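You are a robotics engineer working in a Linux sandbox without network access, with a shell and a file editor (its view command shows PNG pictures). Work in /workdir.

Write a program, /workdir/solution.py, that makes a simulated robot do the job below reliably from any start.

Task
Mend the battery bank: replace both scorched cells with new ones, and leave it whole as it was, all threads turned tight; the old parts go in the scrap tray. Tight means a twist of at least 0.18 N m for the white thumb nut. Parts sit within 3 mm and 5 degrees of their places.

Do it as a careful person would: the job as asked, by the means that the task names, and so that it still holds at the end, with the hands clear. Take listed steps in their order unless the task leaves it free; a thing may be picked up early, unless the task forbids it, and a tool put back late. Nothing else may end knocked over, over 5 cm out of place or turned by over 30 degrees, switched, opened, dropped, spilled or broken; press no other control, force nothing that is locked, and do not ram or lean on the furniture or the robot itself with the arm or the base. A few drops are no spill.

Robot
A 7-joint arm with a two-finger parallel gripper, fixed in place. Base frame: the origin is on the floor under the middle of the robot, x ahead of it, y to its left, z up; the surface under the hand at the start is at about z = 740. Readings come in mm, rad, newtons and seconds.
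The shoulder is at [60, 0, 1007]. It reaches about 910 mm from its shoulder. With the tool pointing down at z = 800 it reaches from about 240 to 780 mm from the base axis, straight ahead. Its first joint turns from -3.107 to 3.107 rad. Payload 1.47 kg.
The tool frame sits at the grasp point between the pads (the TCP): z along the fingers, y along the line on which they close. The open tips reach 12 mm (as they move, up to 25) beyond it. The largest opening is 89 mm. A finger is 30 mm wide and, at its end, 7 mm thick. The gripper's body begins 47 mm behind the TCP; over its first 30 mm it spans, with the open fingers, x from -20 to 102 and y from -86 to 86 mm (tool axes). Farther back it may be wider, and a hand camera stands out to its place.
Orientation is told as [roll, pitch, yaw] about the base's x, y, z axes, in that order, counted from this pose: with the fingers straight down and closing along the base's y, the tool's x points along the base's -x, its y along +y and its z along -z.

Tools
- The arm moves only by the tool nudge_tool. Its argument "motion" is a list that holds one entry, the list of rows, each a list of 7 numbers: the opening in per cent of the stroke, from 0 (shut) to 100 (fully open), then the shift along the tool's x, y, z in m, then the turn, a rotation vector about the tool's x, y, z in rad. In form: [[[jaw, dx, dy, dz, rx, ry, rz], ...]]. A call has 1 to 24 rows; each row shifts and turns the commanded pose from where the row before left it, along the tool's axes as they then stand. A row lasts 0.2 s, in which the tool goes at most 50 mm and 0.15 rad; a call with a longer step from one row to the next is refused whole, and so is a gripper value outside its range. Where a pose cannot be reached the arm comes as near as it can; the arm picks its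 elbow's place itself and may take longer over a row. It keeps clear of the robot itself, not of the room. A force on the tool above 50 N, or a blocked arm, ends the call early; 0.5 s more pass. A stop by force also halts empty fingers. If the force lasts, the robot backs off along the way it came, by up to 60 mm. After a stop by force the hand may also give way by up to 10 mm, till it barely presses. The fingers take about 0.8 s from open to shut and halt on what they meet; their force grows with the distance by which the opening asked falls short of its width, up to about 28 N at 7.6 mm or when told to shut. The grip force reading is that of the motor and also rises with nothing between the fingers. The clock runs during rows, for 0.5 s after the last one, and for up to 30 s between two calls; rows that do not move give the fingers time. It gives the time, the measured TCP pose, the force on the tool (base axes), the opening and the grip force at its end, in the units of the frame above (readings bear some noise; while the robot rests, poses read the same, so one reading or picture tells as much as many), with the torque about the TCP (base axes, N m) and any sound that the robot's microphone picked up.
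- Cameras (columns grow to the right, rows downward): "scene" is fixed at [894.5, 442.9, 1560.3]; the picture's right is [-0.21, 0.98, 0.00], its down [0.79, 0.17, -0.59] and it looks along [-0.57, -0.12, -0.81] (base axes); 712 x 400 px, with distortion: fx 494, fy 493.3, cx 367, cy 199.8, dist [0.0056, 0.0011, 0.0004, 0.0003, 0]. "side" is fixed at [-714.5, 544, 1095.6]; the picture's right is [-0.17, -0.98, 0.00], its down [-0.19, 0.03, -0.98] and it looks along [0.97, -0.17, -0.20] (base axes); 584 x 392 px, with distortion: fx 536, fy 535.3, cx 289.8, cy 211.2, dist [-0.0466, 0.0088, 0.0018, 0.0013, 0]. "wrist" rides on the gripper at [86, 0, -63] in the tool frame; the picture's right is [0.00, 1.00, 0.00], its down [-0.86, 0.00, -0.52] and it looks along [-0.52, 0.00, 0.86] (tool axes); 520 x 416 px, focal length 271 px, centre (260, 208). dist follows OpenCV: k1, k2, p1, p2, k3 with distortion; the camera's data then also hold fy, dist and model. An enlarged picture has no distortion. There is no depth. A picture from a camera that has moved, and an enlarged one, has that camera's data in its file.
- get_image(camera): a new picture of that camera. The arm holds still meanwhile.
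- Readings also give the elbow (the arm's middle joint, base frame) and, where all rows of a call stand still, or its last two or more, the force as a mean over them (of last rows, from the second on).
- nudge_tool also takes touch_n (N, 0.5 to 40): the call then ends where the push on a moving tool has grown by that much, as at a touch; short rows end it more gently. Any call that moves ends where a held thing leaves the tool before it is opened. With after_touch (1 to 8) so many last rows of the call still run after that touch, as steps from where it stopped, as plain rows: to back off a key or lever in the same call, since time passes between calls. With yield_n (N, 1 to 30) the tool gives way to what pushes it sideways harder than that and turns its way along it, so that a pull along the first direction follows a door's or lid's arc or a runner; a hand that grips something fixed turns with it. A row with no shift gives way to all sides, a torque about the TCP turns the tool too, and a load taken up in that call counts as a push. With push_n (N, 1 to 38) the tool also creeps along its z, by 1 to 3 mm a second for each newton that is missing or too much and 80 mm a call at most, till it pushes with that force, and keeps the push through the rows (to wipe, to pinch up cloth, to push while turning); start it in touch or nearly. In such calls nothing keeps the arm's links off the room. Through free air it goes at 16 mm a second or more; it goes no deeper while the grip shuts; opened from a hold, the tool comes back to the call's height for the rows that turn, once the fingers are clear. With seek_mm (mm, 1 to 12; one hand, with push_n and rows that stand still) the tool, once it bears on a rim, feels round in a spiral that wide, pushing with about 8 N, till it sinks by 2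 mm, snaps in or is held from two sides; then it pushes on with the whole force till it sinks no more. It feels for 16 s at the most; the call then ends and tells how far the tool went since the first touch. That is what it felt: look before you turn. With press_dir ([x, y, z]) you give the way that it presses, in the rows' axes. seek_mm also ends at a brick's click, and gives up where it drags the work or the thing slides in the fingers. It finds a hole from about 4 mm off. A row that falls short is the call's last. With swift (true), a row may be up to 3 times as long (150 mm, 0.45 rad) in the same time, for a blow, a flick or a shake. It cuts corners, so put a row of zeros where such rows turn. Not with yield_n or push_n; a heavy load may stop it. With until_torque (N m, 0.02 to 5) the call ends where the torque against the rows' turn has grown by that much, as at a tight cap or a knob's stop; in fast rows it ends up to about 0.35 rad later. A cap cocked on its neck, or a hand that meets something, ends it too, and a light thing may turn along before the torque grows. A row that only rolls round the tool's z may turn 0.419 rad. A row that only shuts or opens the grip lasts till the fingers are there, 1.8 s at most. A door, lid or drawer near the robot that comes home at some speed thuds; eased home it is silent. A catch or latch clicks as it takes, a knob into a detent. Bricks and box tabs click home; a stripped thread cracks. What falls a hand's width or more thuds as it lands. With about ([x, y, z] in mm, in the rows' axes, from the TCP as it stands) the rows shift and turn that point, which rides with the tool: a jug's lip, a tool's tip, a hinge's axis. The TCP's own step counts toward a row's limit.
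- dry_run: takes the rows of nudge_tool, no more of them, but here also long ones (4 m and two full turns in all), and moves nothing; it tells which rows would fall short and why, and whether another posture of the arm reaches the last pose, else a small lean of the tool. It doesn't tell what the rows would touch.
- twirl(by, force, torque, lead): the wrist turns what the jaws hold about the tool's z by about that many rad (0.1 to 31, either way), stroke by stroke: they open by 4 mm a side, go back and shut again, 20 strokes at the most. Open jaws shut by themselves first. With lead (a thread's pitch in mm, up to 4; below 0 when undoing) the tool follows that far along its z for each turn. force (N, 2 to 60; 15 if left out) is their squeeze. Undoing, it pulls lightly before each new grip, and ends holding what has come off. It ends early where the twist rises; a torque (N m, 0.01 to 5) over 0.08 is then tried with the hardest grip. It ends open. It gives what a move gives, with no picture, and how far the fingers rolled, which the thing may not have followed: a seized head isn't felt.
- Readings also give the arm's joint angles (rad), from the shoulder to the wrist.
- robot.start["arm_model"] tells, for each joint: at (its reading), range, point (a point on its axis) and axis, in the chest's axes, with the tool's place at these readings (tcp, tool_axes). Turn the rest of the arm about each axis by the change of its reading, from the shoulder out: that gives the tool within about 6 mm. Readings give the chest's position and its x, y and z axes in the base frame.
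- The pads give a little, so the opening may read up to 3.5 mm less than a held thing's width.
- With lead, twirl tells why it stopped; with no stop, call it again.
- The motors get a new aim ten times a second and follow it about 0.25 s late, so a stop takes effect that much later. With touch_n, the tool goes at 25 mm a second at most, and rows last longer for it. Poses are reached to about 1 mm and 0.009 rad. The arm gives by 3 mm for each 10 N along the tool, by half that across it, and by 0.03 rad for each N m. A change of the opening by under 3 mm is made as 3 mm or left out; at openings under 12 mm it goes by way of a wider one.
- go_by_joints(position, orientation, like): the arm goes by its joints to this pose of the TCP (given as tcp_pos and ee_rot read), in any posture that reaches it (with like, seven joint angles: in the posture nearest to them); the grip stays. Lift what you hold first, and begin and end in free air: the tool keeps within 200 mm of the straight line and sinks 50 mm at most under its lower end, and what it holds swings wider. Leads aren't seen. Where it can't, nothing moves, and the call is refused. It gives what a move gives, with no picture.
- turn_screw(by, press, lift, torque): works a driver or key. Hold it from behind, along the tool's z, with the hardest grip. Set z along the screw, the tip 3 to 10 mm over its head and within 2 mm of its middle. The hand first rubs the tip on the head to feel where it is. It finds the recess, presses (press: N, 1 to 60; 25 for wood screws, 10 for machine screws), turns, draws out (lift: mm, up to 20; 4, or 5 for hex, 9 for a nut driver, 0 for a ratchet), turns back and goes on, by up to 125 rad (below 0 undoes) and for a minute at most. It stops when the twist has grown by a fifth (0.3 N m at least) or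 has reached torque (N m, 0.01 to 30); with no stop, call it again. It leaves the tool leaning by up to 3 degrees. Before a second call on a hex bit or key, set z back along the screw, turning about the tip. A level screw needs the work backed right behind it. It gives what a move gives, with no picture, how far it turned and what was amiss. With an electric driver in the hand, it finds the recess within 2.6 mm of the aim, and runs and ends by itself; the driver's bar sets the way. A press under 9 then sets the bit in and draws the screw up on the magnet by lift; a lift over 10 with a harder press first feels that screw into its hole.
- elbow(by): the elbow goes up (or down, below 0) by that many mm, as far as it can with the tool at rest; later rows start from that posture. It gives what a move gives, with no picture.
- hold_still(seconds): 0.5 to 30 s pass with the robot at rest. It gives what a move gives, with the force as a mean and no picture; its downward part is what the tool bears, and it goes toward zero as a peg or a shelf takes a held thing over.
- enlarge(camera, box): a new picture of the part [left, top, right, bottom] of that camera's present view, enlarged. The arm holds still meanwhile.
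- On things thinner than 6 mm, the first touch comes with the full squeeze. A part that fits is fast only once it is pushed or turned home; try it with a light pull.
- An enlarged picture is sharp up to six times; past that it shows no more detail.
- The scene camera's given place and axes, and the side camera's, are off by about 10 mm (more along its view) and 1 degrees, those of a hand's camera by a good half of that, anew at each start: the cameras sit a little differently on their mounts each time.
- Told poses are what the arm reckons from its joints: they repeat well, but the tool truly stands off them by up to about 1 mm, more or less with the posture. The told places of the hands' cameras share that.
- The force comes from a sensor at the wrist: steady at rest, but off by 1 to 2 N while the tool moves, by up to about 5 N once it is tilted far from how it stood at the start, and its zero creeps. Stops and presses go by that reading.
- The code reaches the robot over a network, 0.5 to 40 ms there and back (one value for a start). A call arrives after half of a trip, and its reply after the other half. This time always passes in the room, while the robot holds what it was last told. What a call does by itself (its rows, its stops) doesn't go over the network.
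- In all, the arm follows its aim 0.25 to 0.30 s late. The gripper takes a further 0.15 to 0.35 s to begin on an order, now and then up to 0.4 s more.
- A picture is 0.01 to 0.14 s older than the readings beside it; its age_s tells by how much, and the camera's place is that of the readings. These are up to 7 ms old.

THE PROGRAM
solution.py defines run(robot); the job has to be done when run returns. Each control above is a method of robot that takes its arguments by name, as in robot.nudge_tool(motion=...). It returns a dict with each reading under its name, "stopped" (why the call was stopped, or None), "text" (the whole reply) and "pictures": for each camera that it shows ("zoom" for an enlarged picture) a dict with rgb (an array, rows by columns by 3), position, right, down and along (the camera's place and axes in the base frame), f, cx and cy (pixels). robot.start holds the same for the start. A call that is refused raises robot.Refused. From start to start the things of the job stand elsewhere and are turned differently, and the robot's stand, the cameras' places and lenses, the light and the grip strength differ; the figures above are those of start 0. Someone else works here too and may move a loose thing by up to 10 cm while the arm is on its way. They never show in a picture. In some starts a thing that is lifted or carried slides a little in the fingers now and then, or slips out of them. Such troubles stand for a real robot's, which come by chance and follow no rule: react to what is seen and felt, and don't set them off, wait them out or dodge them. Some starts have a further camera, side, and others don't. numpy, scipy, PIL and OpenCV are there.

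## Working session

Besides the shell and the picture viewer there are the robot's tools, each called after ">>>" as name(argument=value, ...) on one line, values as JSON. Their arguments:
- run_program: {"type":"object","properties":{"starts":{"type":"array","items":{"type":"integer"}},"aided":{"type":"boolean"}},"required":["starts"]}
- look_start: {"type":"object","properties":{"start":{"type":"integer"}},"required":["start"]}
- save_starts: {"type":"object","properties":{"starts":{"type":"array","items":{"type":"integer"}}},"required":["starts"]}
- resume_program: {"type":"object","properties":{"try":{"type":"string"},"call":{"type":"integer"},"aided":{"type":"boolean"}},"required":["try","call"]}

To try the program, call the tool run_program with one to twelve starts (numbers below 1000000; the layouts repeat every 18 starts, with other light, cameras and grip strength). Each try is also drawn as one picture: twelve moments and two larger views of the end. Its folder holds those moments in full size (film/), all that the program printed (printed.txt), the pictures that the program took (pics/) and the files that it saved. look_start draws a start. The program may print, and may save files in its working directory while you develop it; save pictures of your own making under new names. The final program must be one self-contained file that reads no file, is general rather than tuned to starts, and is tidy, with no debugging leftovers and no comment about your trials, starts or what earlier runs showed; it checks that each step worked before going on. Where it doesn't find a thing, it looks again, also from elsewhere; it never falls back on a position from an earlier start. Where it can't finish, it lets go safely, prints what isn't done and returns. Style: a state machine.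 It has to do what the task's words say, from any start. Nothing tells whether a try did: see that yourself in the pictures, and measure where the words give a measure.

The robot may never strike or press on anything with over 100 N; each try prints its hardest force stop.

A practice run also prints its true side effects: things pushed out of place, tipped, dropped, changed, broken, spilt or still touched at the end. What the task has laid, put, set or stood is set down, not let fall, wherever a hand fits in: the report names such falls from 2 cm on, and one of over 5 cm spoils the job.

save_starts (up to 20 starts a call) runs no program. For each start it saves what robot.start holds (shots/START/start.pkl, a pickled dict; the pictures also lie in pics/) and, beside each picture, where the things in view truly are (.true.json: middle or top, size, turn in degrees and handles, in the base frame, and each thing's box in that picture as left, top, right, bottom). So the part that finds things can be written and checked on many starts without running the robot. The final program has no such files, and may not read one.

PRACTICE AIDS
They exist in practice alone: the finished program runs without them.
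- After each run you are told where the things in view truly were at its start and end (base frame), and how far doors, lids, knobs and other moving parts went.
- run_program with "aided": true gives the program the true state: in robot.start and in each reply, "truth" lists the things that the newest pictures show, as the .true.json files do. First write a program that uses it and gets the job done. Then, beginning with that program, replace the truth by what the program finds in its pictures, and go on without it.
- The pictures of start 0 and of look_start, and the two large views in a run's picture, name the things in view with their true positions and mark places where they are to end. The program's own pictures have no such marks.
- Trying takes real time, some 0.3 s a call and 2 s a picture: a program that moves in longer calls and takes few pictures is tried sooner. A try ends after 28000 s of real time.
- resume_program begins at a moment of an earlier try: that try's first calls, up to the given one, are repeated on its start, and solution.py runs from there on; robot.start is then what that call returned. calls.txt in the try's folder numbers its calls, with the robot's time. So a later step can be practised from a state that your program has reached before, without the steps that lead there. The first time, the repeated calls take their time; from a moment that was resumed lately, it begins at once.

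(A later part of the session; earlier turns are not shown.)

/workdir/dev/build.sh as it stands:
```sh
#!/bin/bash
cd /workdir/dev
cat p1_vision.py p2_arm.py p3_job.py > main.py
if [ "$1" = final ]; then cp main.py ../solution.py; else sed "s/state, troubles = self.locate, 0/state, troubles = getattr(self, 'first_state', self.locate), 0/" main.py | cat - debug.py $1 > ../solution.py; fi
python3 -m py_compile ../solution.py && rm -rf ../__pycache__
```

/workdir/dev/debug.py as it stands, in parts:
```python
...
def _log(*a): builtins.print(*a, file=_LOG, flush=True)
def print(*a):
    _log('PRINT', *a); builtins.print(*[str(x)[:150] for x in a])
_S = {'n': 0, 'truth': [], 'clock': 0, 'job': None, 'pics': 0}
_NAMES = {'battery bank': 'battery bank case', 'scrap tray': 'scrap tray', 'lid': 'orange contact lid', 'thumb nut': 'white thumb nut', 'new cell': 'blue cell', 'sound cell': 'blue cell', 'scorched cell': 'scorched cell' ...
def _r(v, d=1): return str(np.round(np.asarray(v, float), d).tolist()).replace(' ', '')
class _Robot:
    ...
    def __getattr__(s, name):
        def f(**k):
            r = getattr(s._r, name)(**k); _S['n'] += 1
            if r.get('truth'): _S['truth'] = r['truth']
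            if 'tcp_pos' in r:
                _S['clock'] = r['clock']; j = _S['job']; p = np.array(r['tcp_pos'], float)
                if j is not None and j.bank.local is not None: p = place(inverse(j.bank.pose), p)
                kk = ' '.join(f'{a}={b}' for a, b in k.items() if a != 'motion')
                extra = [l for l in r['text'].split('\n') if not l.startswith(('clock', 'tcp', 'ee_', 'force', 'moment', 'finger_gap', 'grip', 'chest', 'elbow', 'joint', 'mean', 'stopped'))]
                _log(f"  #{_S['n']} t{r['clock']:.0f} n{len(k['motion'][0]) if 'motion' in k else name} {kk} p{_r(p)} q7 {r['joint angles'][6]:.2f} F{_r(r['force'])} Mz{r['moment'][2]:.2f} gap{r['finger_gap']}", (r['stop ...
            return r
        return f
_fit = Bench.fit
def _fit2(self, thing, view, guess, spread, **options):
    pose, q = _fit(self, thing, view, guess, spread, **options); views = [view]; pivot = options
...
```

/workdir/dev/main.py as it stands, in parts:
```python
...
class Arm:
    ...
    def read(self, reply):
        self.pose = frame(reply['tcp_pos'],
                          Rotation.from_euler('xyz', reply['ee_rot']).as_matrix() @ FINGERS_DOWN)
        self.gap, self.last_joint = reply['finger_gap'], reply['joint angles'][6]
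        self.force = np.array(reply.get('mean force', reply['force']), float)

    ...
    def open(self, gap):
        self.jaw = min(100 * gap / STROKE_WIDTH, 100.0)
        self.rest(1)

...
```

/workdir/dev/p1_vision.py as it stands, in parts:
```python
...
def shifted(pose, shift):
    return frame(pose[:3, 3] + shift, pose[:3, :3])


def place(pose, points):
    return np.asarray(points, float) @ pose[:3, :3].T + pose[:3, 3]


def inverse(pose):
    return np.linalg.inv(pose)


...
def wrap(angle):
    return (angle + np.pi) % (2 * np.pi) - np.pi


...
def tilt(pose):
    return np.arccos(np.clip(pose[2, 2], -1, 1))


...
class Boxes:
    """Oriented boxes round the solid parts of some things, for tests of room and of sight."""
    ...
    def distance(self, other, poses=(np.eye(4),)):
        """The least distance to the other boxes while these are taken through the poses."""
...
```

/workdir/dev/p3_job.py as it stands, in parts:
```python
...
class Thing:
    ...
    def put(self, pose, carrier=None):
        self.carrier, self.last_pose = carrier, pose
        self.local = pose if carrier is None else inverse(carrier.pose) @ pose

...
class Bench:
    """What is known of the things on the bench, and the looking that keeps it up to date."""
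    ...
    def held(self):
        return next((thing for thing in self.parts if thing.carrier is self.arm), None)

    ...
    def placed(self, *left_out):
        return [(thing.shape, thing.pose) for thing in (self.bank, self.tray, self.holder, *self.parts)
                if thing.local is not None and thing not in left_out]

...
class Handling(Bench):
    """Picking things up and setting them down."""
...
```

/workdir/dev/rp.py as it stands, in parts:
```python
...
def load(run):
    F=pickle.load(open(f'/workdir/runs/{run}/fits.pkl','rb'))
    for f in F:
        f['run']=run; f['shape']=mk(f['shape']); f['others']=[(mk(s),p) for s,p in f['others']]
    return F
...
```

```bash
cd /workdir/runs; ls | tr '\n' ' '; echo; grep -H -B6 "left the tool" */log.txt | cut -c1-190 | head -60
```

```text
002_start0 003_start0 004_start0 005_start0 006_start0 007_start0 008_start0 009_start0 010_start0 011_start0 012_start1 012_start10 012_start11 012_start12 012_start2 012_start3 012_start4 012_start6 012_start7 012_start9 013_start0 013_start15 013_start17 013_start3 014_start0 014_start3 015_start3 016_start0 016_start3 017_start0 017_start3 018_start0 019_start0 020_start0 020_start1 020_start2 021_start1 021_start10 021_start11 021_start12 021_start14 021_start16 021_start4 021_start5 021_start6 021_start7 021_start8 021_start9 022_start19 022_start20 022_start21 022_start22 022_start23 022_start25 022_start27 022_start28 022_start31 022_start32 022_start33 022_start35 
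012_start10/log.txt-nudge  3 rt1 24.3|[226.3,466.3,940.3]|[0.004,-0.002,-0.786]|[0.1,-0.1,-0.4]|[0.02,0.01,-0.01]|18.4|28.0 q7 -1.297 q3 -1.103
012_start10/log.txt-ST carry [-0.6  0.2 29.3] [227.0, 466.0, 911.0] 0 18.4 None
012_start10/log.txt-nudge  5 rt1 25.8|[387.4,459.7,938.2]|[-0.004,0.003,-0.785]|[-0.4,0.2,-0.7]|[-0.04,-0.05,0.0]|18.4|27.7 q7 -1.703 q3 -0.963
012_start10/log.txt-ST carry [-1.   0.  29.2] [388.0, 459.0, 909.0] 0 18.4 None
012_start10/log.txt-nudge  5 rt2 27.4|[204.7,485.8,940.8]|[-0.002,0.002,-0.787]|[0.2,-0.1,-0.2]|[0.01,0.04,-0.01]|17.9|0.4 q7 -1.276 q3 -1.061
012_start10/log.txt-ST carry [-0.1  0.4 36.8] [205.0, 486.0, 904.0] 0 17.9 None
012_start10/log.txt:nudge  4 rt1 28.1|[203.8,487.1,906.6]|[-0.004,0.002,-0.787]|[-0.1,0.0,0.3]|[0.0,0.0,0.0]|0.0|22.5|heard: thud|stopped in row 2: the held thing left the tool; the commande
012_start10/log.txt:ST lower [ -3.3   0.6 130.6] [206.0, 485.0, 776.0] 2 0.0 stopped in row 2: the held thing left the tool; the commanded pose is now the measured one
--
022_start32/log.txt-  #191 t288 n1  p[-35.4,-0.3,172.9] q7 -1.24 F[-0.1,-0.2,0.1] Mz0.00 gap27.7  
022_start32/log.txt- FIT#192 is_still_there battery bank q0.81 at[0.7,-0.2,0.0] tilt0.0 d[0.7,-0.2,0.0] ERR[-0.8,0.1,0.2] ttilt 0 dyaw 0.1
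022_start32/log.txt-  #193 t289 n2  p[-1.0,0.5,173.1] q7 -1.29 F[-0.2,0.0,0.1] Mz0.00 gap27.7  
022_start32/log.txt-  #194 t290 n1  p[-0.4,0.2,173.4] q7 -1.28 F[0.0,0.0,0.3] Mz-0.01 gap27.7  
022_start32/log.txt-  #195 t293 n12 touch_n=4.0 p[0.4,0.2,125.7] q7 -1.26 F[0.0,0.1,0.1] Mz0.00 gap27.7  
022_start32/log.txt-  #196 t294 n1  p[0.4,0.2,125.7] q7 -1.26 F[0.0,-0.1,0.3] Mz0.01 gap14.1  
022_start32/log.txt:  #197 t296 n7 touch_n=6.0 p[0.2,0.2,147.6] q7 -1.27 F[0.1,-0.1,0.2] Mz0.00 gap0.0 the held thing left the tool 
--
022_start33/log.txt-  #284 t394 n1  p[158.5,123.6,120.6] q7 -1.55 F[0.2,0.3,-0.1] Mz-0.01 gap31.9  
022_start33/log.txt-  #285 t398 n18 touch_n=4.0 p[159.0,123.9,50.3] q7 -1.56 F[-0.1,0.2,0.0] Mz-0.01 gap31.9  
022_start33/log.txt-  #286 t400 n1  p[159.1,123.8,51.6] q7 -1.56 F[0.3,0.3,0.1] Mz-0.01 gap18.2  
022_start33/log.txt-  #287 t402 n7 touch_n=6.0 p[159.1,123.6,75.9] q7 -1.56 F[0.0,0.1,-0.4] Mz0.00 gap18.2  
022_start33/log.txt-insert #287 t402
022_start33/log.txt-  #288 t403 n2  p[159.2,123.6,101.3] q7 -1.56 F[-0.1,0.0,-0.6] Mz-0.01 gap18.2  
022_start33/log.txt:  #289 t405 n9  p[158.8,-4.6,100.8] q7 -1.57 F[0.3,0.4,0.0] Mz-0.01 gap0.0 the held thing left the tool 
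022_start33/log.txt:PRINT fit_cell: a move was stopped: stopped in row 6: the held thing left the tool; the commanded pose is now the measured one
```

```bash
cd /workdir/runs; grep -H "refine_held" 02[0-2]*/log.txt | awk '{ if (match($0,/ d\[[^]]*\]/)) { s=substr($0,RSTART+3,RLENGTH-4); split(s,a,","); if (a[3]<-3 && $0 !~ /q0\.[0-4]/) print } }' | cut -c1-170 | head -40; cat 022_start32/printed.txt | head -30
```

```text
020_start0/log.txt: FIT#269 refine_held new cell q0.58 at[-40.3,-0.3,72.2] tilt3.4 d[-0.0,0.1,-3.5] ERR[3.3,0.5,-2.4] ttilt 0
020_start2/log.txt: FIT#248 refine_held scorched cell q0.70 at[-246.2,-0.2,50.0] tilt7.1 d[-2.9,0.1,-3.7] ERR[0.4,-0.1,-4.4] ttilt 0
022_start19/log.txt: FIT#307 refine_held new cell q0.55 at[-40.1,0.5,70.8] tilt0.3 d[0.0,0.0,-4.4] ERR[-1.0,-0.2,5.4] ttilt 0
022_start25/log.txt: FIT#273 refine_held new cell q0.68 at[38.1,-0.0,26.2] tilt0.2 d[-0.0,-0.0,-10.6] ERR[-0.5,-0.3,-0.3] ttilt 0
lift_lid: the lid slipped out of the fingers
The battery bank is mended.
```

```bash
cd /workdir/dev; python3 - <<'EOF'
s=open('debug.py').read()
s=s.replace("""        def f(**k):
            r = getattr(s._r, name)(**k); _S['n'] += 1
""","""        def f(**k):
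            j = _S['job']
            if name == 'nudge_tool' and j is not None and j.held is not None and j.arm.jaw == 0 and 'seek_mm' not in k and not _S.get('busy') and _S.get('drops', 0) < MOST_DROPS:
                rows = [list(x) for x in k['motion'][0]]
                if np.abs(np.array(rows)[:, 1:4]).sum() > 0.01 and _RNG.random() < DROP_P.get(j.held.name, 0) * (0.35 if 'touch_n' in k else 1) * min(len(rows), 8) / 6:
                    _S['busy'] = 1; _S['drops'] = _S.get('drops', 0) + 1; i = _RNG.integers(len(rows)); wide = (j.arm.gap + 3.5) / 0.89
                    for x in rows[i:]: x[0] = wide
                    _log('INJECT drop', j.held.name)
                    f(**{**k, 'motion': [rows[:i + 3]]}); r = dict(f(motion=[[[0, 0, 0, 0, 0, 0, 0]]])); _S['busy'] = 0
                    r['stopped'] = 'the held thing left the tool'
                    return r
            r = getattr(s._r, name)(**k); _S['n'] += 1
""")
s=s.replace("_fit = Bench.fit\n","""DROP_P = {}; SHIFT_P = 0; MOST_DROPS = 3; _RNG = np.random.default_rng()
_approach = Handling.approach
def _approach2(self, thing, *a, **k):
    if thing.carrier is None and _RNG.random() < SHIFT_P:
        for _ in range(100):
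            an = _RNG.uniform(0, 7); d = _RNG.uniform(10, 100) * np.array([np.cos(an), np.sin(an), 0]); p = shifted(thing.pose, d)
            if Boxes([(thing.shape, p)]).distance(Boxes(self.placed(thing) + self.walls)) > 15:
                _log('INJECT shift', thing.name, _r(d)); thing.put(p); break
    return _approach(self, thing, *a, **k)
Handling.approach = _approach2
_survey = Bench.survey
def _survey2(self):
    try: _survey(self)
    finally:
        for t in (self.tray, self.holder, *self.parts):
            if t.carrier is not self.bank: _log('   BELIEF', t.name, None if t.local is None else (_r(place(inverse(self.bank.pose) @ t.pose, t.shape[0].middle), 0), 'tilt %.0f' % np.degrees(tilt(t.pose))))
Bench.survey = _survey2
_fit = Bench.fit
""")
open('debug.py','w').write(s)
EOF
cat > x_drop.py <<'EOF'
MOST_TROUBLES=7
DROP_P={'lid':0.12,'thumb nut':0.07,'new cell':0.14,'scorched cell':0.10}
SHIFT_P=0.08
EOF
./build.sh x_drop.py; python3 - <<'EOF'
import pickle
s=pickle.load(open('/workdir/runs/022_start33/start.pkl','rb'))
print(s.keys()); print(s['truth'][:3])
EOF
ls ../runs/022_start33; cat vt.py; cat replay.py
```

```text
dict_keys(['stopped', 'text', 'clock', 'tcp_pos', 'ee_rot', 'force', 'moment', 'finger_gap', 'grip_force', 'joint angles', 'elbow', 'chest position', 'chest axes', 'truth', 'pictures', 'arm_model'])
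[{'name': 'blue cell', 'centre': [307.0, 540.0, 798.0], 'size': [18.0, 18.0, 65.0], 'yaw': -45.0, 'tilt': 0, 'foot_top_z': [766.0, 831.0]}, {'name': 'blue cell', 'centre': [233.0, 408.0, 772.0], 'size': [18.0, 18.0, 65.0], 'yaw': -62.0, 'tilt': 0, 'foot_top_z': [740.0, 805.0]}, {'name': 'blue cell', 'centre': [344.0, 503.0, 798.0], 'size': [18.0, 18.0, 65.0], 'yaw': -45.0, 'tilt': 0, 'foot_top_z': [766.0, 831.0]}]
calls.txt
dumps.pkl
film
film.png
fits.pkl
log.txt
pics
printed.txt
solution.py
start.pkl
exec(open('/workdir/dev/p1_vision.py').read())
import pickle,json,glob,time
def truth(i):
    th={}
    for f in glob.glob(f'/workdir/shots/{i}/pics/*.true.json'):
        for t in json.load(open(f))['things']:
            c=t.get('centre') or t.get('top')
            if c: th[(t['name'],tuple(c))]=t
    return list(th.values())
def tool_of(r): return frame(r['tcp_pos'],Rotation.from_euler('xyz',r['ee_rot']).as_matrix()@FINGERS_DOWN)
def draw(view,items,sc=1):
    im=cv2.resize(view.rgb,None,fx=sc,fy=sc,interpolation=cv2.INTER_CUBIC)
    for shape,pose,*oth in items:
        o=Outline(view,shape,pose,oth[0] if oth else ())
        if not len(o.points): continue
        px=view.pixels(place(pose,o.points)); c=o.contrast(px,0.9)
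        for p,k in zip(px,c): cv2.circle(im,tuple(np.round((p+.5)*sc-.5).astype(int)),1,(0,255,0) if k>.4 else (255,0,255),-1)
    return im
def save(ims,cols,f='/tmp/m.png'):
    h=max(i.shape[0] for i in ims); w=max(i.shape[1] for i in ims)
    M=np.zeros((h*((len(ims)+cols-1)//cols),w*cols,3),'u1')
    for k,i in enumerate(ims): M[k//cols*h:k//cols*h+i.shape[0],k%cols*w:k%cols*w+i.shape[1]]=i
    cv2.imwrite(f,M[...,::-1])
def loadpic(f):
    d=json.load(open(f+'.json')); d=d.get('camera',d); d['rgb']=cv2.imread(f+'.png')[...,::-1].copy(); return d
exec(open('/workdir/dev/rp.py').read().split("if __name__")[0])
import collections
from multiprocessing import Pool
SH={'lid':LID,'thumb nut':NUT,'new cell':NEW_CELL,'sound cell':NEW_CELL,'scorched cell':OLD_CELL,'scrap tray':TRAY}
def newshape(f):
    if f['name'] in SH: return SH[f['name']]
    return BANK+[rod(8.5,90,90,WHITE,x=p.middle[0]) if p.flat else p for p in f['shape'][6:]]
def err(f,pose):
    zs=np.concatenate([p.corners[:,2] for p in f['shape']]); mid=place(pose,[0,0,32.5 if 'cell' in f['name'] else (zs.min()+zs.max())/2])
    if not f['truth']: return np.full(3,np.nan)
    return min((mid-t['centre'] for t in f['truth']),key=np.linalg.norm)
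def one(f):
    v=views(f)[-1]; pose,q=match(v,newshape(f),f['guess'],f['spread'],f['others'],**f['pivot'])
    return q,err(f,pose)
if __name__=='__main__':
    F=[f for run in sys.argv[1:] for f in load(run) if f['caller']!='calibrate']
    with Pool(8) as p: R=p.map(one,F)
    acc=collections.defaultdict(list)
    for f,(q,e) in zip(F,R):
        e0=err(f,f['pose']); k=(f['name'],f['caller'],f['spread'][2] if f['caller']=='refine_held' else np.linalg.norm(e0[:2])<6)
        acc[k].append((f['q'],q,np.linalg.norm(e0[:2]),np.linalg.norm(e[:2])))
    for k in sorted(acc):
        a=np.array(acc[k]); print(k,len(a),'q old %.2f %.2f %.2f new %.2f %.2f %.2f'%(*np.percentile(a[:,0],[0,50,100]),*np.percentile(a[:,1],[0,50,100])),'err old %.1f %.1f new %.1f %.1f'%(*np.nanpercentile(a[:,2],[50,100]),*np.nanpercentile(a[:,3],[50,100])))
```

```bash
cd /workdir/dev; python3 - <<'EOF'
s=open('debug.py').read()
s=s.replace("""    try: _survey(self)
    finally:
""","""    _S['seen'] = {}
    try: _survey(self)
    finally:
        for (nm, c), t in _S['seen'].items():
            p = place(inverse(self.bank.pose), c)
            if nm in _NAMES.values() and not (abs(p[1]) < 3 and abs(p[0]) < 102 and t['tilt'] < 4 and p[2] > 50): _log('   TRUE  ', nm, _r(p, 0), 'tilt', t['tilt'], 'yaw %.0f' % np.degrees(wrap(np.radians(t['yaw']) - self.yaw)))
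""")
s=s.replace("""            if r.get('truth'): _S['truth'] = r['truth']
""","""            if r.get('truth'):
                _S['truth'] = r['truth']
                for t in r['truth']:
                    if 'centre' in t and not any(nm == t['name'] and np.linalg.norm(np.subtract(c, t['centre'])) < 3 for nm, c in _S.setdefault('seen', {})): _S['seen'][t['name'], tuple(t['centre'])] = t
""")
open('debug.py','w').write(s)
EOF
./build.sh x_drop.py
```

```text
(no output)
```

>>> run_program(starts=[36,37,38,39,40,41,42,43], aided=true)

```text
start 36: the program ran to its end; ended at 493 s after 420 calls; force stops 0; side effects: none; picture: runs/023_start36/film.png
truly, at the start (base frame, mm): blue cell middle [378.0, 470.0, 798.0], turned -45.0 degrees; blue cell middle [566.0, 353.0, 772.0], turned 104.0 degrees; blue cell middle [414.0, 433.0, 798.0], turned -45.0 degrees; blue cell middle [433.0, 414.0, 798.0], turned -45.0 degrees; blue cell middle [622.0, 177.0, 772.0], turned 6.0 degrees; blue cell middle [470.0, 378.0, 798.0], turned -45.0 degrees; orange contact lid middle [424.0, 424.0, 844.0], turned -45.0 degrees; white thumb nut middle [354.0, 493.0, 846.0], turned -45.0 degrees; white thumb nut middle [493.0, 354.0, 846.0], turned -45.0 degrees; scorched cell middle [396.0, 451.0, 798.0], turned -45.0 degrees; scorched cell middle [451.0, 396.0, 798.0], turned -45.0 degrees; scrap tray top [268.0, 579.0, 744.0], turned -45.0 degrees; cell holder middle [579.0, 268.0, 750.0], turned -45.0 degrees; battery bank case middle [424.0, 424.0, 795.0], turned -45.0 degrees
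truly, at the end (base frame, mm): blue cell middle [378.0, 469.0, 798.0], turned -45.0 degrees; blue cell middle [396.0, 451.0, 798.0], turned 102.0 degrees; blue cell middle [414.0, 433.0, 798.0], turned -45.0 degrees; blue cell middle [433.0, 414.0, 798.0], turned -45.0 degrees; blue cell middle [450.0, 396.0, 798.0], turned 13.0 degrees; blue cell middle [469.0, 377.0, 798.0], turned -45.0 degrees; orange contact lid middle [404.0, 404.0, 780.0], turned -45.0 degrees; white thumb nut middle [244.0, 456.0, 747.0], turned -60.0 degrees; white thumb nut middle [470.0, 258.0, 747.0], turned -40.0 degrees; scorched cell middle [279.0, 540.0, 776.0], turned -45.0 degrees; scorched cell middle [255.0, 564.0, 776.0], turned -31.0 degrees; scrap tray top [268.0, 579.0, 744.0], turned -45.0 degrees; cell holder middle [579.0, 268.0, 750.0], turned -45.0 degrees; battery bank case middle [423.0, 423.0, 795.0], turned -45.0 degrees; leaflet middle [645.0, 570.0, 873.0], turned -55.0 degrees
lift_lid: a move was stopped: the held thing left the tool
scrap_cell: the hand cannot get at the scorched cell
fit_cell: the new cell is not where it was
fit_cell: the new cell is not where it was
close_lid: the hand cannot get at the lid
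close_lid: the hand cannot get at the lid
close_lid: the hand cannot get at the lid
close_lid: the hand cannot get at the lid
The job is not finished: lid not on (1), nuts not tightened (2).

start 37: the program ran to its end; ended at 1104 s after 1004 calls; force stops 0; side effects: none; picture: runs/023_start37/film.png
truly, at the start (base frame, mm): blue cell middle [448.0, 399.0, 798.0], turned -45.0 degrees; blue cell middle [619.0, 270.0, 772.0], turned 28.0 degrees; blue cell middle [485.0, 362.0, 798.0], turned -45.0 degrees; blue cell middle [503.0, 344.0, 798.0], turned -45.0 degrees; blue cell middle [524.0, 443.0, 772.0], turned -27.0 degrees; blue cell middle [540.0, 307.0, 798.0], turned -45.0 degrees; orange contact lid middle [494.0, 353.0, 844.0], turned -45.0 degrees; white thumb nut middle [425.0, 422.0, 846.0], turned -45.0 degrees; white thumb nut middle [564.0, 284.0, 846.0], turned -45.0 degrees; scorched cell middle [467.0, 380.0, 798.0], turned -45.0 degrees; scorched cell middle [522.0, 325.0, 798.0], turned -45.0 degrees; scrap tray top [339.0, 508.0, 744.0], turned -45.0 degrees; battery bank case middle [494.0, 353.0, 795.0], turned -45.0 degrees; cell holder middle [650.0, 197.0, 750.0], turned -45.0 degrees
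truly, at the end (base frame, mm): blue cell middle [446.0, 397.0, 798.0], turned -45.0 degrees; blue cell middle [520.0, 324.0, 798.0], turned 29.0 degrees; blue cell middle [483.0, 361.0, 798.0], turned -45.0 degrees; blue cell middle [502.0, 342.0, 798.0], turned -45.0 degrees; blue cell middle [465.0, 378.0, 798.0], turned -27.0 degrees; blue cell middle [539.0, 306.0, 798.0], turned -45.0 degrees; orange contact lid middle [492.0, 351.0, 844.0], turned -45.0 degrees; white thumb nut middle [423.0, 420.0, 846.0], turned -7.0 degrees; white thumb nut middle [562.0, 283.0, 846.0], turned -51.0 degrees; scorched cell middle [351.0, 469.0, 776.0], turned -44.0 degrees; scorched cell middle [335.0, 479.0, 766.0], turned -68.0 degrees; scrap tray top [339.0, 509.0, 744.0], turned -45.0 degrees; cell holder middle [650.0, 197.0, 750.0], turned -45.0 degrees; battery bank case middle [492.0, 351.0, 795.0], turned -45.0 degrees
undo_nut: a move was stopped: the held thing left the tool
scrap_cell: a move was stopped: the held thing left the tool
scrap_cell: the scorched cell is not where it was
finish: a scorched cell is nowhere to be seen
finish: a scorched cell is nowhere to be seen
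finish: a scorched cell is nowhere to be seen
finish: a scorched cell is nowhere to be seen
finish: a scorched cell is nowhere to be seen
The job is not finished: scorched cells not in the tray (1).

start 38: the program ran to its end; ended at 423 s after 373 calls; force stops 0; side effects: none; picture: runs/023_start38/film.png
truly, at the start (base frame, mm): blue cell middle [307.0, 470.0, 798.0], turned -45.0 degrees; blue cell middle [441.0, 460.0, 772.0], turned -27.0 degrees; blue cell middle [344.0, 433.0, 798.0], turned -45.0 degrees; blue cell middle [362.0, 414.0, 798.0], turned -45.0 degrees; blue cell middle [614.0, 330.0, 772.0], turned 178.0 degrees; blue cell middle [399.0, 378.0, 798.0], turned -45.0 degrees; orange contact lid middle [353.0, 424.0, 844.0], turned -45.0 degrees; white thumb nut middle [284.0, 493.0, 846.0], turned -45.0 degrees; white thumb nut middle [422.0, 354.0, 846.0], turned -45.0 degrees; scorched cell middle [325.0, 451.0, 798.0], turned -45.0 degrees; scorched cell middle [380.0, 396.0, 798.0], turned -45.0 degrees; scrap tray top [197.0, 579.0, 744.0], turned -45.0 degrees; battery bank case middle [353.0, 424.0, 795.0], turned -45.0 degrees; scrap tray middle [197.0, 579.0, 755.0], turned -45.0 degrees
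truly, at the end (base frame, mm): blue cell middle [307.0, 468.0, 798.0], turned -45.0 degrees; blue cell middle [441.0, 460.0, 772.0], turned -27.0 degrees; blue cell middle [344.0, 431.0, 798.0], turned -45.0 degrees; blue cell middle [362.0, 413.0, 798.0], turned -45.0 degrees; blue cell middle [614.0, 330.0, 772.0], turned 178.0 degrees; blue cell middle [399.0, 376.0, 798.0], turned -45.0 degrees; orange contact lid middle [263.0, 331.0, 753.0], turned -43.0 degrees; white thumb nut middle [172.0, 455.0, 747.0], turned -66.0 degrees; white thumb nut middle [399.0, 257.0, 747.0], turned -48.0 degrees; scorched cell middle [209.0, 539.0, 776.0], turned -45.0 degrees; scorched cell middle [284.0, 413.0, 749.0], turned -133.0 degrees; scrap tray top [197.0, 579.0, 744.0], turned -45.0 degrees; cell holder middle [508.0, 268.0, 750.0], turned -45.0 degrees; battery bank case middle [353.0, 422.0, 795.0], turned -45.0 degrees; leaflet middle [491.0, 622.0, 873.0], turned -50.0 degrees
lift_lid: a move was stopped: the held thing left the tool
scrap_cell: a move was stopped: the held thing left the tool
scrap_cell: the hand cannot get at the scorched cell
scrap_cell: the hand cannot get at the scorched cell
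scrap_cell: the hand cannot get at the scorched cell
scrap_cell: the hand cannot get at the scorched cell
scrap_cell: the scorched cell is not where it was
scrap_cell: the hand cannot get at the scorched cell
The job is not finished: scorched cells not in the tray (1), new cells not in the bank (2), lid not on (1), nuts not tightened (2).

start 39: the program ran to its end; ended at 898 s after 664 calls; force stops 0; side effects: none; picture: runs/023_start39/film.png
truly, at the start (base frame, mm): blue cell middle [749.0, 65.0, 798.0], turned -90.0 degrees; blue cell middle [647.0, -62.0, 772.0], turned 144.0 degrees; blue cell middle [749.0, 13.0, 798.0], turned -90.0 degrees; blue cell middle [749.0, -13.0, 798.0], turned -90.0 degrees; blue cell middle [873.0, -162.0, 772.0], turned 130.0 degrees; blue cell middle [749.0, -65.0, 798.0], turned -90.0 degrees; orange contact lid middle [749.0, 0.0, 844.0], turned -90.0 degrees; white thumb nut middle [749.0, 98.0, 846.0], turned -90.0 degrees; white thumb nut middle [749.0, -98.0, 846.0], turned -90.0 degrees; scorched cell middle [749.0, 39.0, 798.0], turned -90.0 degrees; scorched cell middle [749.0, -39.0, 798.0], turned -90.0 degrees; scrap tray top [749.0, 220.0, 744.0], turned -90.0 degrees
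truly, at the end (base frame, mm): blue cell middle [748.0, 65.0, 798.0], turned -90.0 degrees; blue cell middle [748.0, -38.0, 798.0], turned 144.0 degrees; blue cell middle [748.0, 13.0, 798.0], turned -90.0 degrees; blue cell middle [748.0, -13.0, 798.0], turned -90.0 degrees; blue cell middle [748.0, 39.0, 798.0], turned 96.0 degrees; blue cell middle [748.0, -65.0, 798.0], turned -90.0 degrees; orange contact lid middle [748.0, 1.0, 844.0], turned -90.0 degrees; white thumb nut middle [748.0, 98.0, 846.0], turned -121.0 degrees; white thumb nut middle [748.0, -98.0, 846.0], turned -106.0 degrees; scorched cell middle [729.0, 208.0, 776.0], turned -90.0 degrees; scorched cell middle [729.0, 185.0, 776.0], turned -90.0 degrees; scrap tray top [749.0, 220.0, 744.0], turned -90.0 degrees; cell holder middle [749.0, -220.0, 750.0], turned -90.0 degrees; battery bank case middle [748.0, 0.0, 795.0], turned -90.0 degrees
fit_cell: a move was stopped: the held thing left the tool
fit_cell: a move was stopped: the held thing left the tool
fit_cell: a move was stopped: the held thing left the tool
fit_cell: the new cell is not where it was
The battery bank is mended.

start 40: the program ran to its end; ended at 1301 s after 1088 calls; force stops 0; side effects: none; picture: runs/023_start40/film.png
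truly, at the start (base frame, mm): blue cell middle [342.0, 505.0, 798.0], turned -45.0 degrees; blue cell middle [588.0, 178.0, 772.0], turned 42.0 degrees; blue cell middle [379.0, 468.0, 798.0], turned -45.0 degrees; blue cell middle [397.0, 450.0, 798.0], turned -45.0 degrees; blue cell middle [634.0, 266.0, 772.0], turned -26.0 degrees; blue cell middle [434.0, 413.0, 798.0], turned -45.0 degrees; orange contact lid middle [388.0, 459.0, 844.0], turned -45.0 degrees; white thumb nut middle [319.0, 528.0, 846.0], turned -45.0 degrees; white thumb nut middle [457.0, 390.0, 846.0], turned -45.0 degrees; scorched cell middle [361.0, 486.0, 798.0], turned -45.0 degrees; scorched cell middle [416.0, 431.0, 798.0], turned -45.0 degrees; scrap tray top [278.0, 619.0, 744.0], turned -137.0 degrees; white patch lead middle [12.0, 666.0, 742.0]
truly, at the end (base frame, mm): blue cell middle [340.0, 502.0, 798.0], turned -46.0 degrees; blue cell middle [413.0, 428.0, 798.0], turned -145.0 degrees; blue cell middle [377.0, 465.0, 798.0], turned -46.0 degrees; blue cell middle [395.0, 446.0, 798.0], turned -46.0 degrees; blue cell middle [359.0, 483.0, 798.0], turned -32.0 degrees; blue cell middle [431.0, 409.0, 798.0], turned -45.0 degrees; orange contact lid middle [385.0, 455.0, 844.0], turned -46.0 degrees; white thumb nut middle [317.0, 525.0, 846.0], turned -57.0 degrees; white thumb nut middle [454.0, 385.0, 846.0], turned -75.0 degrees; scorched cell middle [260.0, 607.0, 753.0], turned 143.0 degrees; scorched cell middle [267.0, 583.0, 764.0], turned 170.0 degrees; scrap tray top [278.0, 619.0, 744.0], turned -137.0 degrees; scrap tray middle [278.0, 619.0, 755.0], turned -137.0 degrees; white patch lead middle [12.0, 666.0, 742.0]; yellow patch lead middle [89.0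, 744.0, 742.0]; blue patch lead middle [167.0, 822.0, 742.0]
undo_nut: a move was stopped: the held thing left the tool
scrap_cell: a move was stopped: the held thing left the tool
scrap_cell: the scorched cell is not where it was
fit_cell: the new cell sticks
finish: a scorched cell is nowhere to be seen
finish: a scorched cell is nowhere to be seen
finish: a scorched cell is nowhere to be seen
scrap_cell: the hand cannot get at the scorched cell
The job is not finished: scorched cells not in the tray (1).

start 41: the program ran to its end; ended at 571 s after 464 calls; force stops 0; side effects: none; picture: runs/023_start41/film.png
truly, at the start (base frame, mm): blue cell middle [342.0, 576.0, 798.0], turned -45.0 degrees; blue cell middle [683.0, 466.0, 772.0], turned 179.0 degrees; blue cell middle [379.0, 539.0, 798.0], turned -45.0 degrees; blue cell middle [397.0, 520.0, 798.0], turned -45.0 degrees; blue cell middle [590.0, 502.0, 772.0], turned -173.0 degrees; blue cell middle [434.0, 484.0, 798.0], turned -45.0 degrees; orange contact lid middle [388.0, 530.0, 844.0], turned -45.0 degrees; white thumb nut middle [319.0, 599.0, 846.0], turned -45.0 degrees; white thumb nut middle [458.0, 460.0, 846.0], turned -45.0 degrees; scorched cell middle [361.0, 557.0, 798.0], turned -45.0 degrees; scorched cell middle [416.0, 502.0, 798.0], turned -45.0 degrees; scrap tray top [233.0, 685.0, 744.0], turned -45.0 degrees; cell holder middle [544.0, 374.0, 750.0], turned -45.0 degrees; battery bank case middle [388.0, 530.0, 795.0], turned -45.0 degrees
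truly, at the end (base frame, mm): blue cell middle [342.0, 575.0, 798.0], turned -45.0 degrees; blue cell middle [360.0, 557.0, 798.0], turned 45.0 degrees; blue cell middle [378.0, 538.0, 798.0], turned -45.0 degrees; blue cell middle [397.0, 520.0, 798.0], turned -45.0 degrees; blue cell middle [415.0, 501.0, 798.0], turned 127.0 degrees; blue cell middle [433.0, 483.0, 798.0], turned -45.0 degrees; orange contact lid middle [337.0, 478.0, 753.0], turned -45.0 degrees; white thumb nut middle [208.0, 561.0, 747.0], turned -69.0 degrees; white thumb nut middle [434.0, 364.0, 747.0], turned -51.0 degrees; scorched cell middle [244.0, 645.0, 776.0], turned -45.0 degrees; scorched cell middle [227.0, 662.0, 776.0], turned -45.0 degrees; scrap tray top [233.0, 685.0, 744.0], turned -45.0 degrees; cell holder middle [544.0, 374.0, 750.0], turned -45.0 degrees; battery bank case middle [387.0, 529.0, 795.0], turned -45.0 degrees
lift_lid: a move was stopped: the held thing left the tool
fit_cell: the new cell sticks
close_lid: the hand cannot get at the lid
close_lid: the lid is not where it was
close_lid: the hand cannot get at the lid
close_lid: the hand cannot get at the lid
close_lid: the hand cannot get at the lid
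close_lid: the hand cannot get at the lid
The job is not finished: lid not on (1), nuts not tightened (2).

start 42: the program ran to its end; ended at 781 s after 564 calls; force stops 0; side effects: none; picture: runs/023_start42/film.png
truly, at the start (base frame, mm): blue cell middle [378.0, 470.0, 798.0], turned -45.0 degrees; blue cell middle [674.0, 218.0, 772.0], turned 38.0 degrees; blue cell middle [414.0, 433.0, 798.0], turned -45.0 degrees; blue cell middle [433.0, 414.0, 798.0], turned -45.0 degrees; blue cell middle [551.0, 231.0, 772.0], turned -40.0 degrees; blue cell middle [470.0, 378.0, 798.0], turned -45.0 degrees; orange contact lid middle [424.0, 424.0, 844.0], turned -45.0 degrees; white thumb nut middle [354.0, 493.0, 846.0], turned -45.0 degrees; white thumb nut middle [493.0, 354.0, 846.0], turned -45.0 degrees; scorched cell middle [396.0, 451.0, 798.0], turned -45.0 degrees; scorched cell middle [451.0, 396.0, 798.0], turned -45.0 degrees; scrap tray top [268.0, 579.0, 744.0], turned -45.0 degrees; cell holder middle [579.0, 268.0, 750.0], turned -45.0 degrees
truly, at the end (base frame, mm): blue cell middle [377.0, 469.0, 798.0], turned -46.0 degrees; blue cell middle [396.0, 449.0, 798.0], turned 37.0 degrees; blue cell middle [413.0, 431.0, 798.0], turned -46.0 degrees; blue cell middle [431.0, 412.0, 798.0], turned -46.0 degrees; blue cell middle [450.0, 394.0, 798.0], turned -126.0 degrees; blue cell middle [468.0, 375.0, 798.0], turned -46.0 degrees; orange contact lid middle [423.0, 422.0, 844.0], turned -46.0 degrees; white thumb nut middle [355.0, 492.0, 846.0], turned -82.0 degrees; white thumb nut middle [490.0, 351.0, 846.0], turned 73.0 degrees; scorched cell middle [279.0, 540.0, 776.0], turned -47.0 degrees; scorched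 cell middle [263.0, 556.0, 776.0], turned -45.0 degrees; scrap tray top [268.0, 579.0, 744.0], turned -45.0 degrees; cell holder middle [579.0, 268.0, 750.0], turned -45.0 degrees; battery bank case middle [422.0, 422.0, 795.0], turned -46.0 degrees; leaflet middle [544.0, 629.0, 873.0], turned -54.0 degrees
undo_nut: a move was stopped: the held thing left the tool
fit_cell: the new cell sticks
The battery bank is mended.

start 43: the program ran to its end; ended at 778 s after 572 calls; force stops 0; side effects: none; picture: runs/023_start43/film.png
truly, at the start (base frame, mm): blue cell middle [342.0, 434.0, 798.0], turned -45.0 degrees; blue cell middle [321.0, 233.0, 772.0], turned 170.0 degrees; blue cell middle [379.0, 397.0, 798.0], turned -45.0 degrees; blue cell middle [397.0, 379.0, 798.0], turned -45.0 degrees; blue cell middle [487.0, 143.0, 772.0], turned -118.0 degrees; blue cell middle [434.0, 342.0, 798.0], turned -45.0 degrees; orange contact lid middle [388.0, 388.0, 844.0], turned -45.0 degrees; white thumb nut middle [319.0, 457.0, 846.0], turned -45.0 degrees; white thumb nut middle [457.0, 319.0, 846.0], turned -45.0 degrees; scorched cell middle [361.0, 416.0, 798.0], turned -45.0 degrees; scorched cell middle [416.0, 361.0, 798.0], turned -45.0 degrees; scrap tray top [233.0, 544.0, 744.0], turned -45.0 degrees; battery bank case middle [388.0, 388.0, 795.0], turned -45.0 degrees; scrap tray middle [233.0, 544.0, 755.0], turned -45.0 degrees
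truly, at the end (base frame, mm): blue cell middle [341.0, 433.0, 798.0], turned -45.0 degrees; blue cell middle [415.0, 359.0, 798.0], turned 168.0 degrees; blue cell middle [378.0, 396.0, 798.0], turned -45.0 degrees; blue cell middle [396.0, 378.0, 798.0], turned -45.0 degrees; blue cell middle [360.0, 415.0, 798.0], turned -119.0 degrees; blue cell middle [433.0, 341.0, 798.0], turned -45.0 degrees; orange contact lid middle [387.0, 387.0, 844.0], turned -45.0 degrees; white thumb nut middle [318.0, 457.0, 846.0], turned -83.0 degrees; white thumb nut middle [456.0, 318.0, 846.0], turned -122.0 degrees; scorched cell middle [243.0, 504.0, 776.0], turned -45.0 degrees; scorched cell middle [228.0, 521.0, 776.0], turned -44.0 degrees; scrap tray top [233.0, 544.0, 744.0], turned -45.0 degrees; cell holder middle [544.0, 233.0, 750.0], turned -45.0 degrees; battery bank case middle [387.0, 387.0, 795.0], turned -45.0 degrees; leaflet middle [600.0, 533.0, 873.0], turned -47.0 degrees
close_lid: the lid is not where it was
fit_nut: the thumb nut is not where it was
The battery bank is mended.
```

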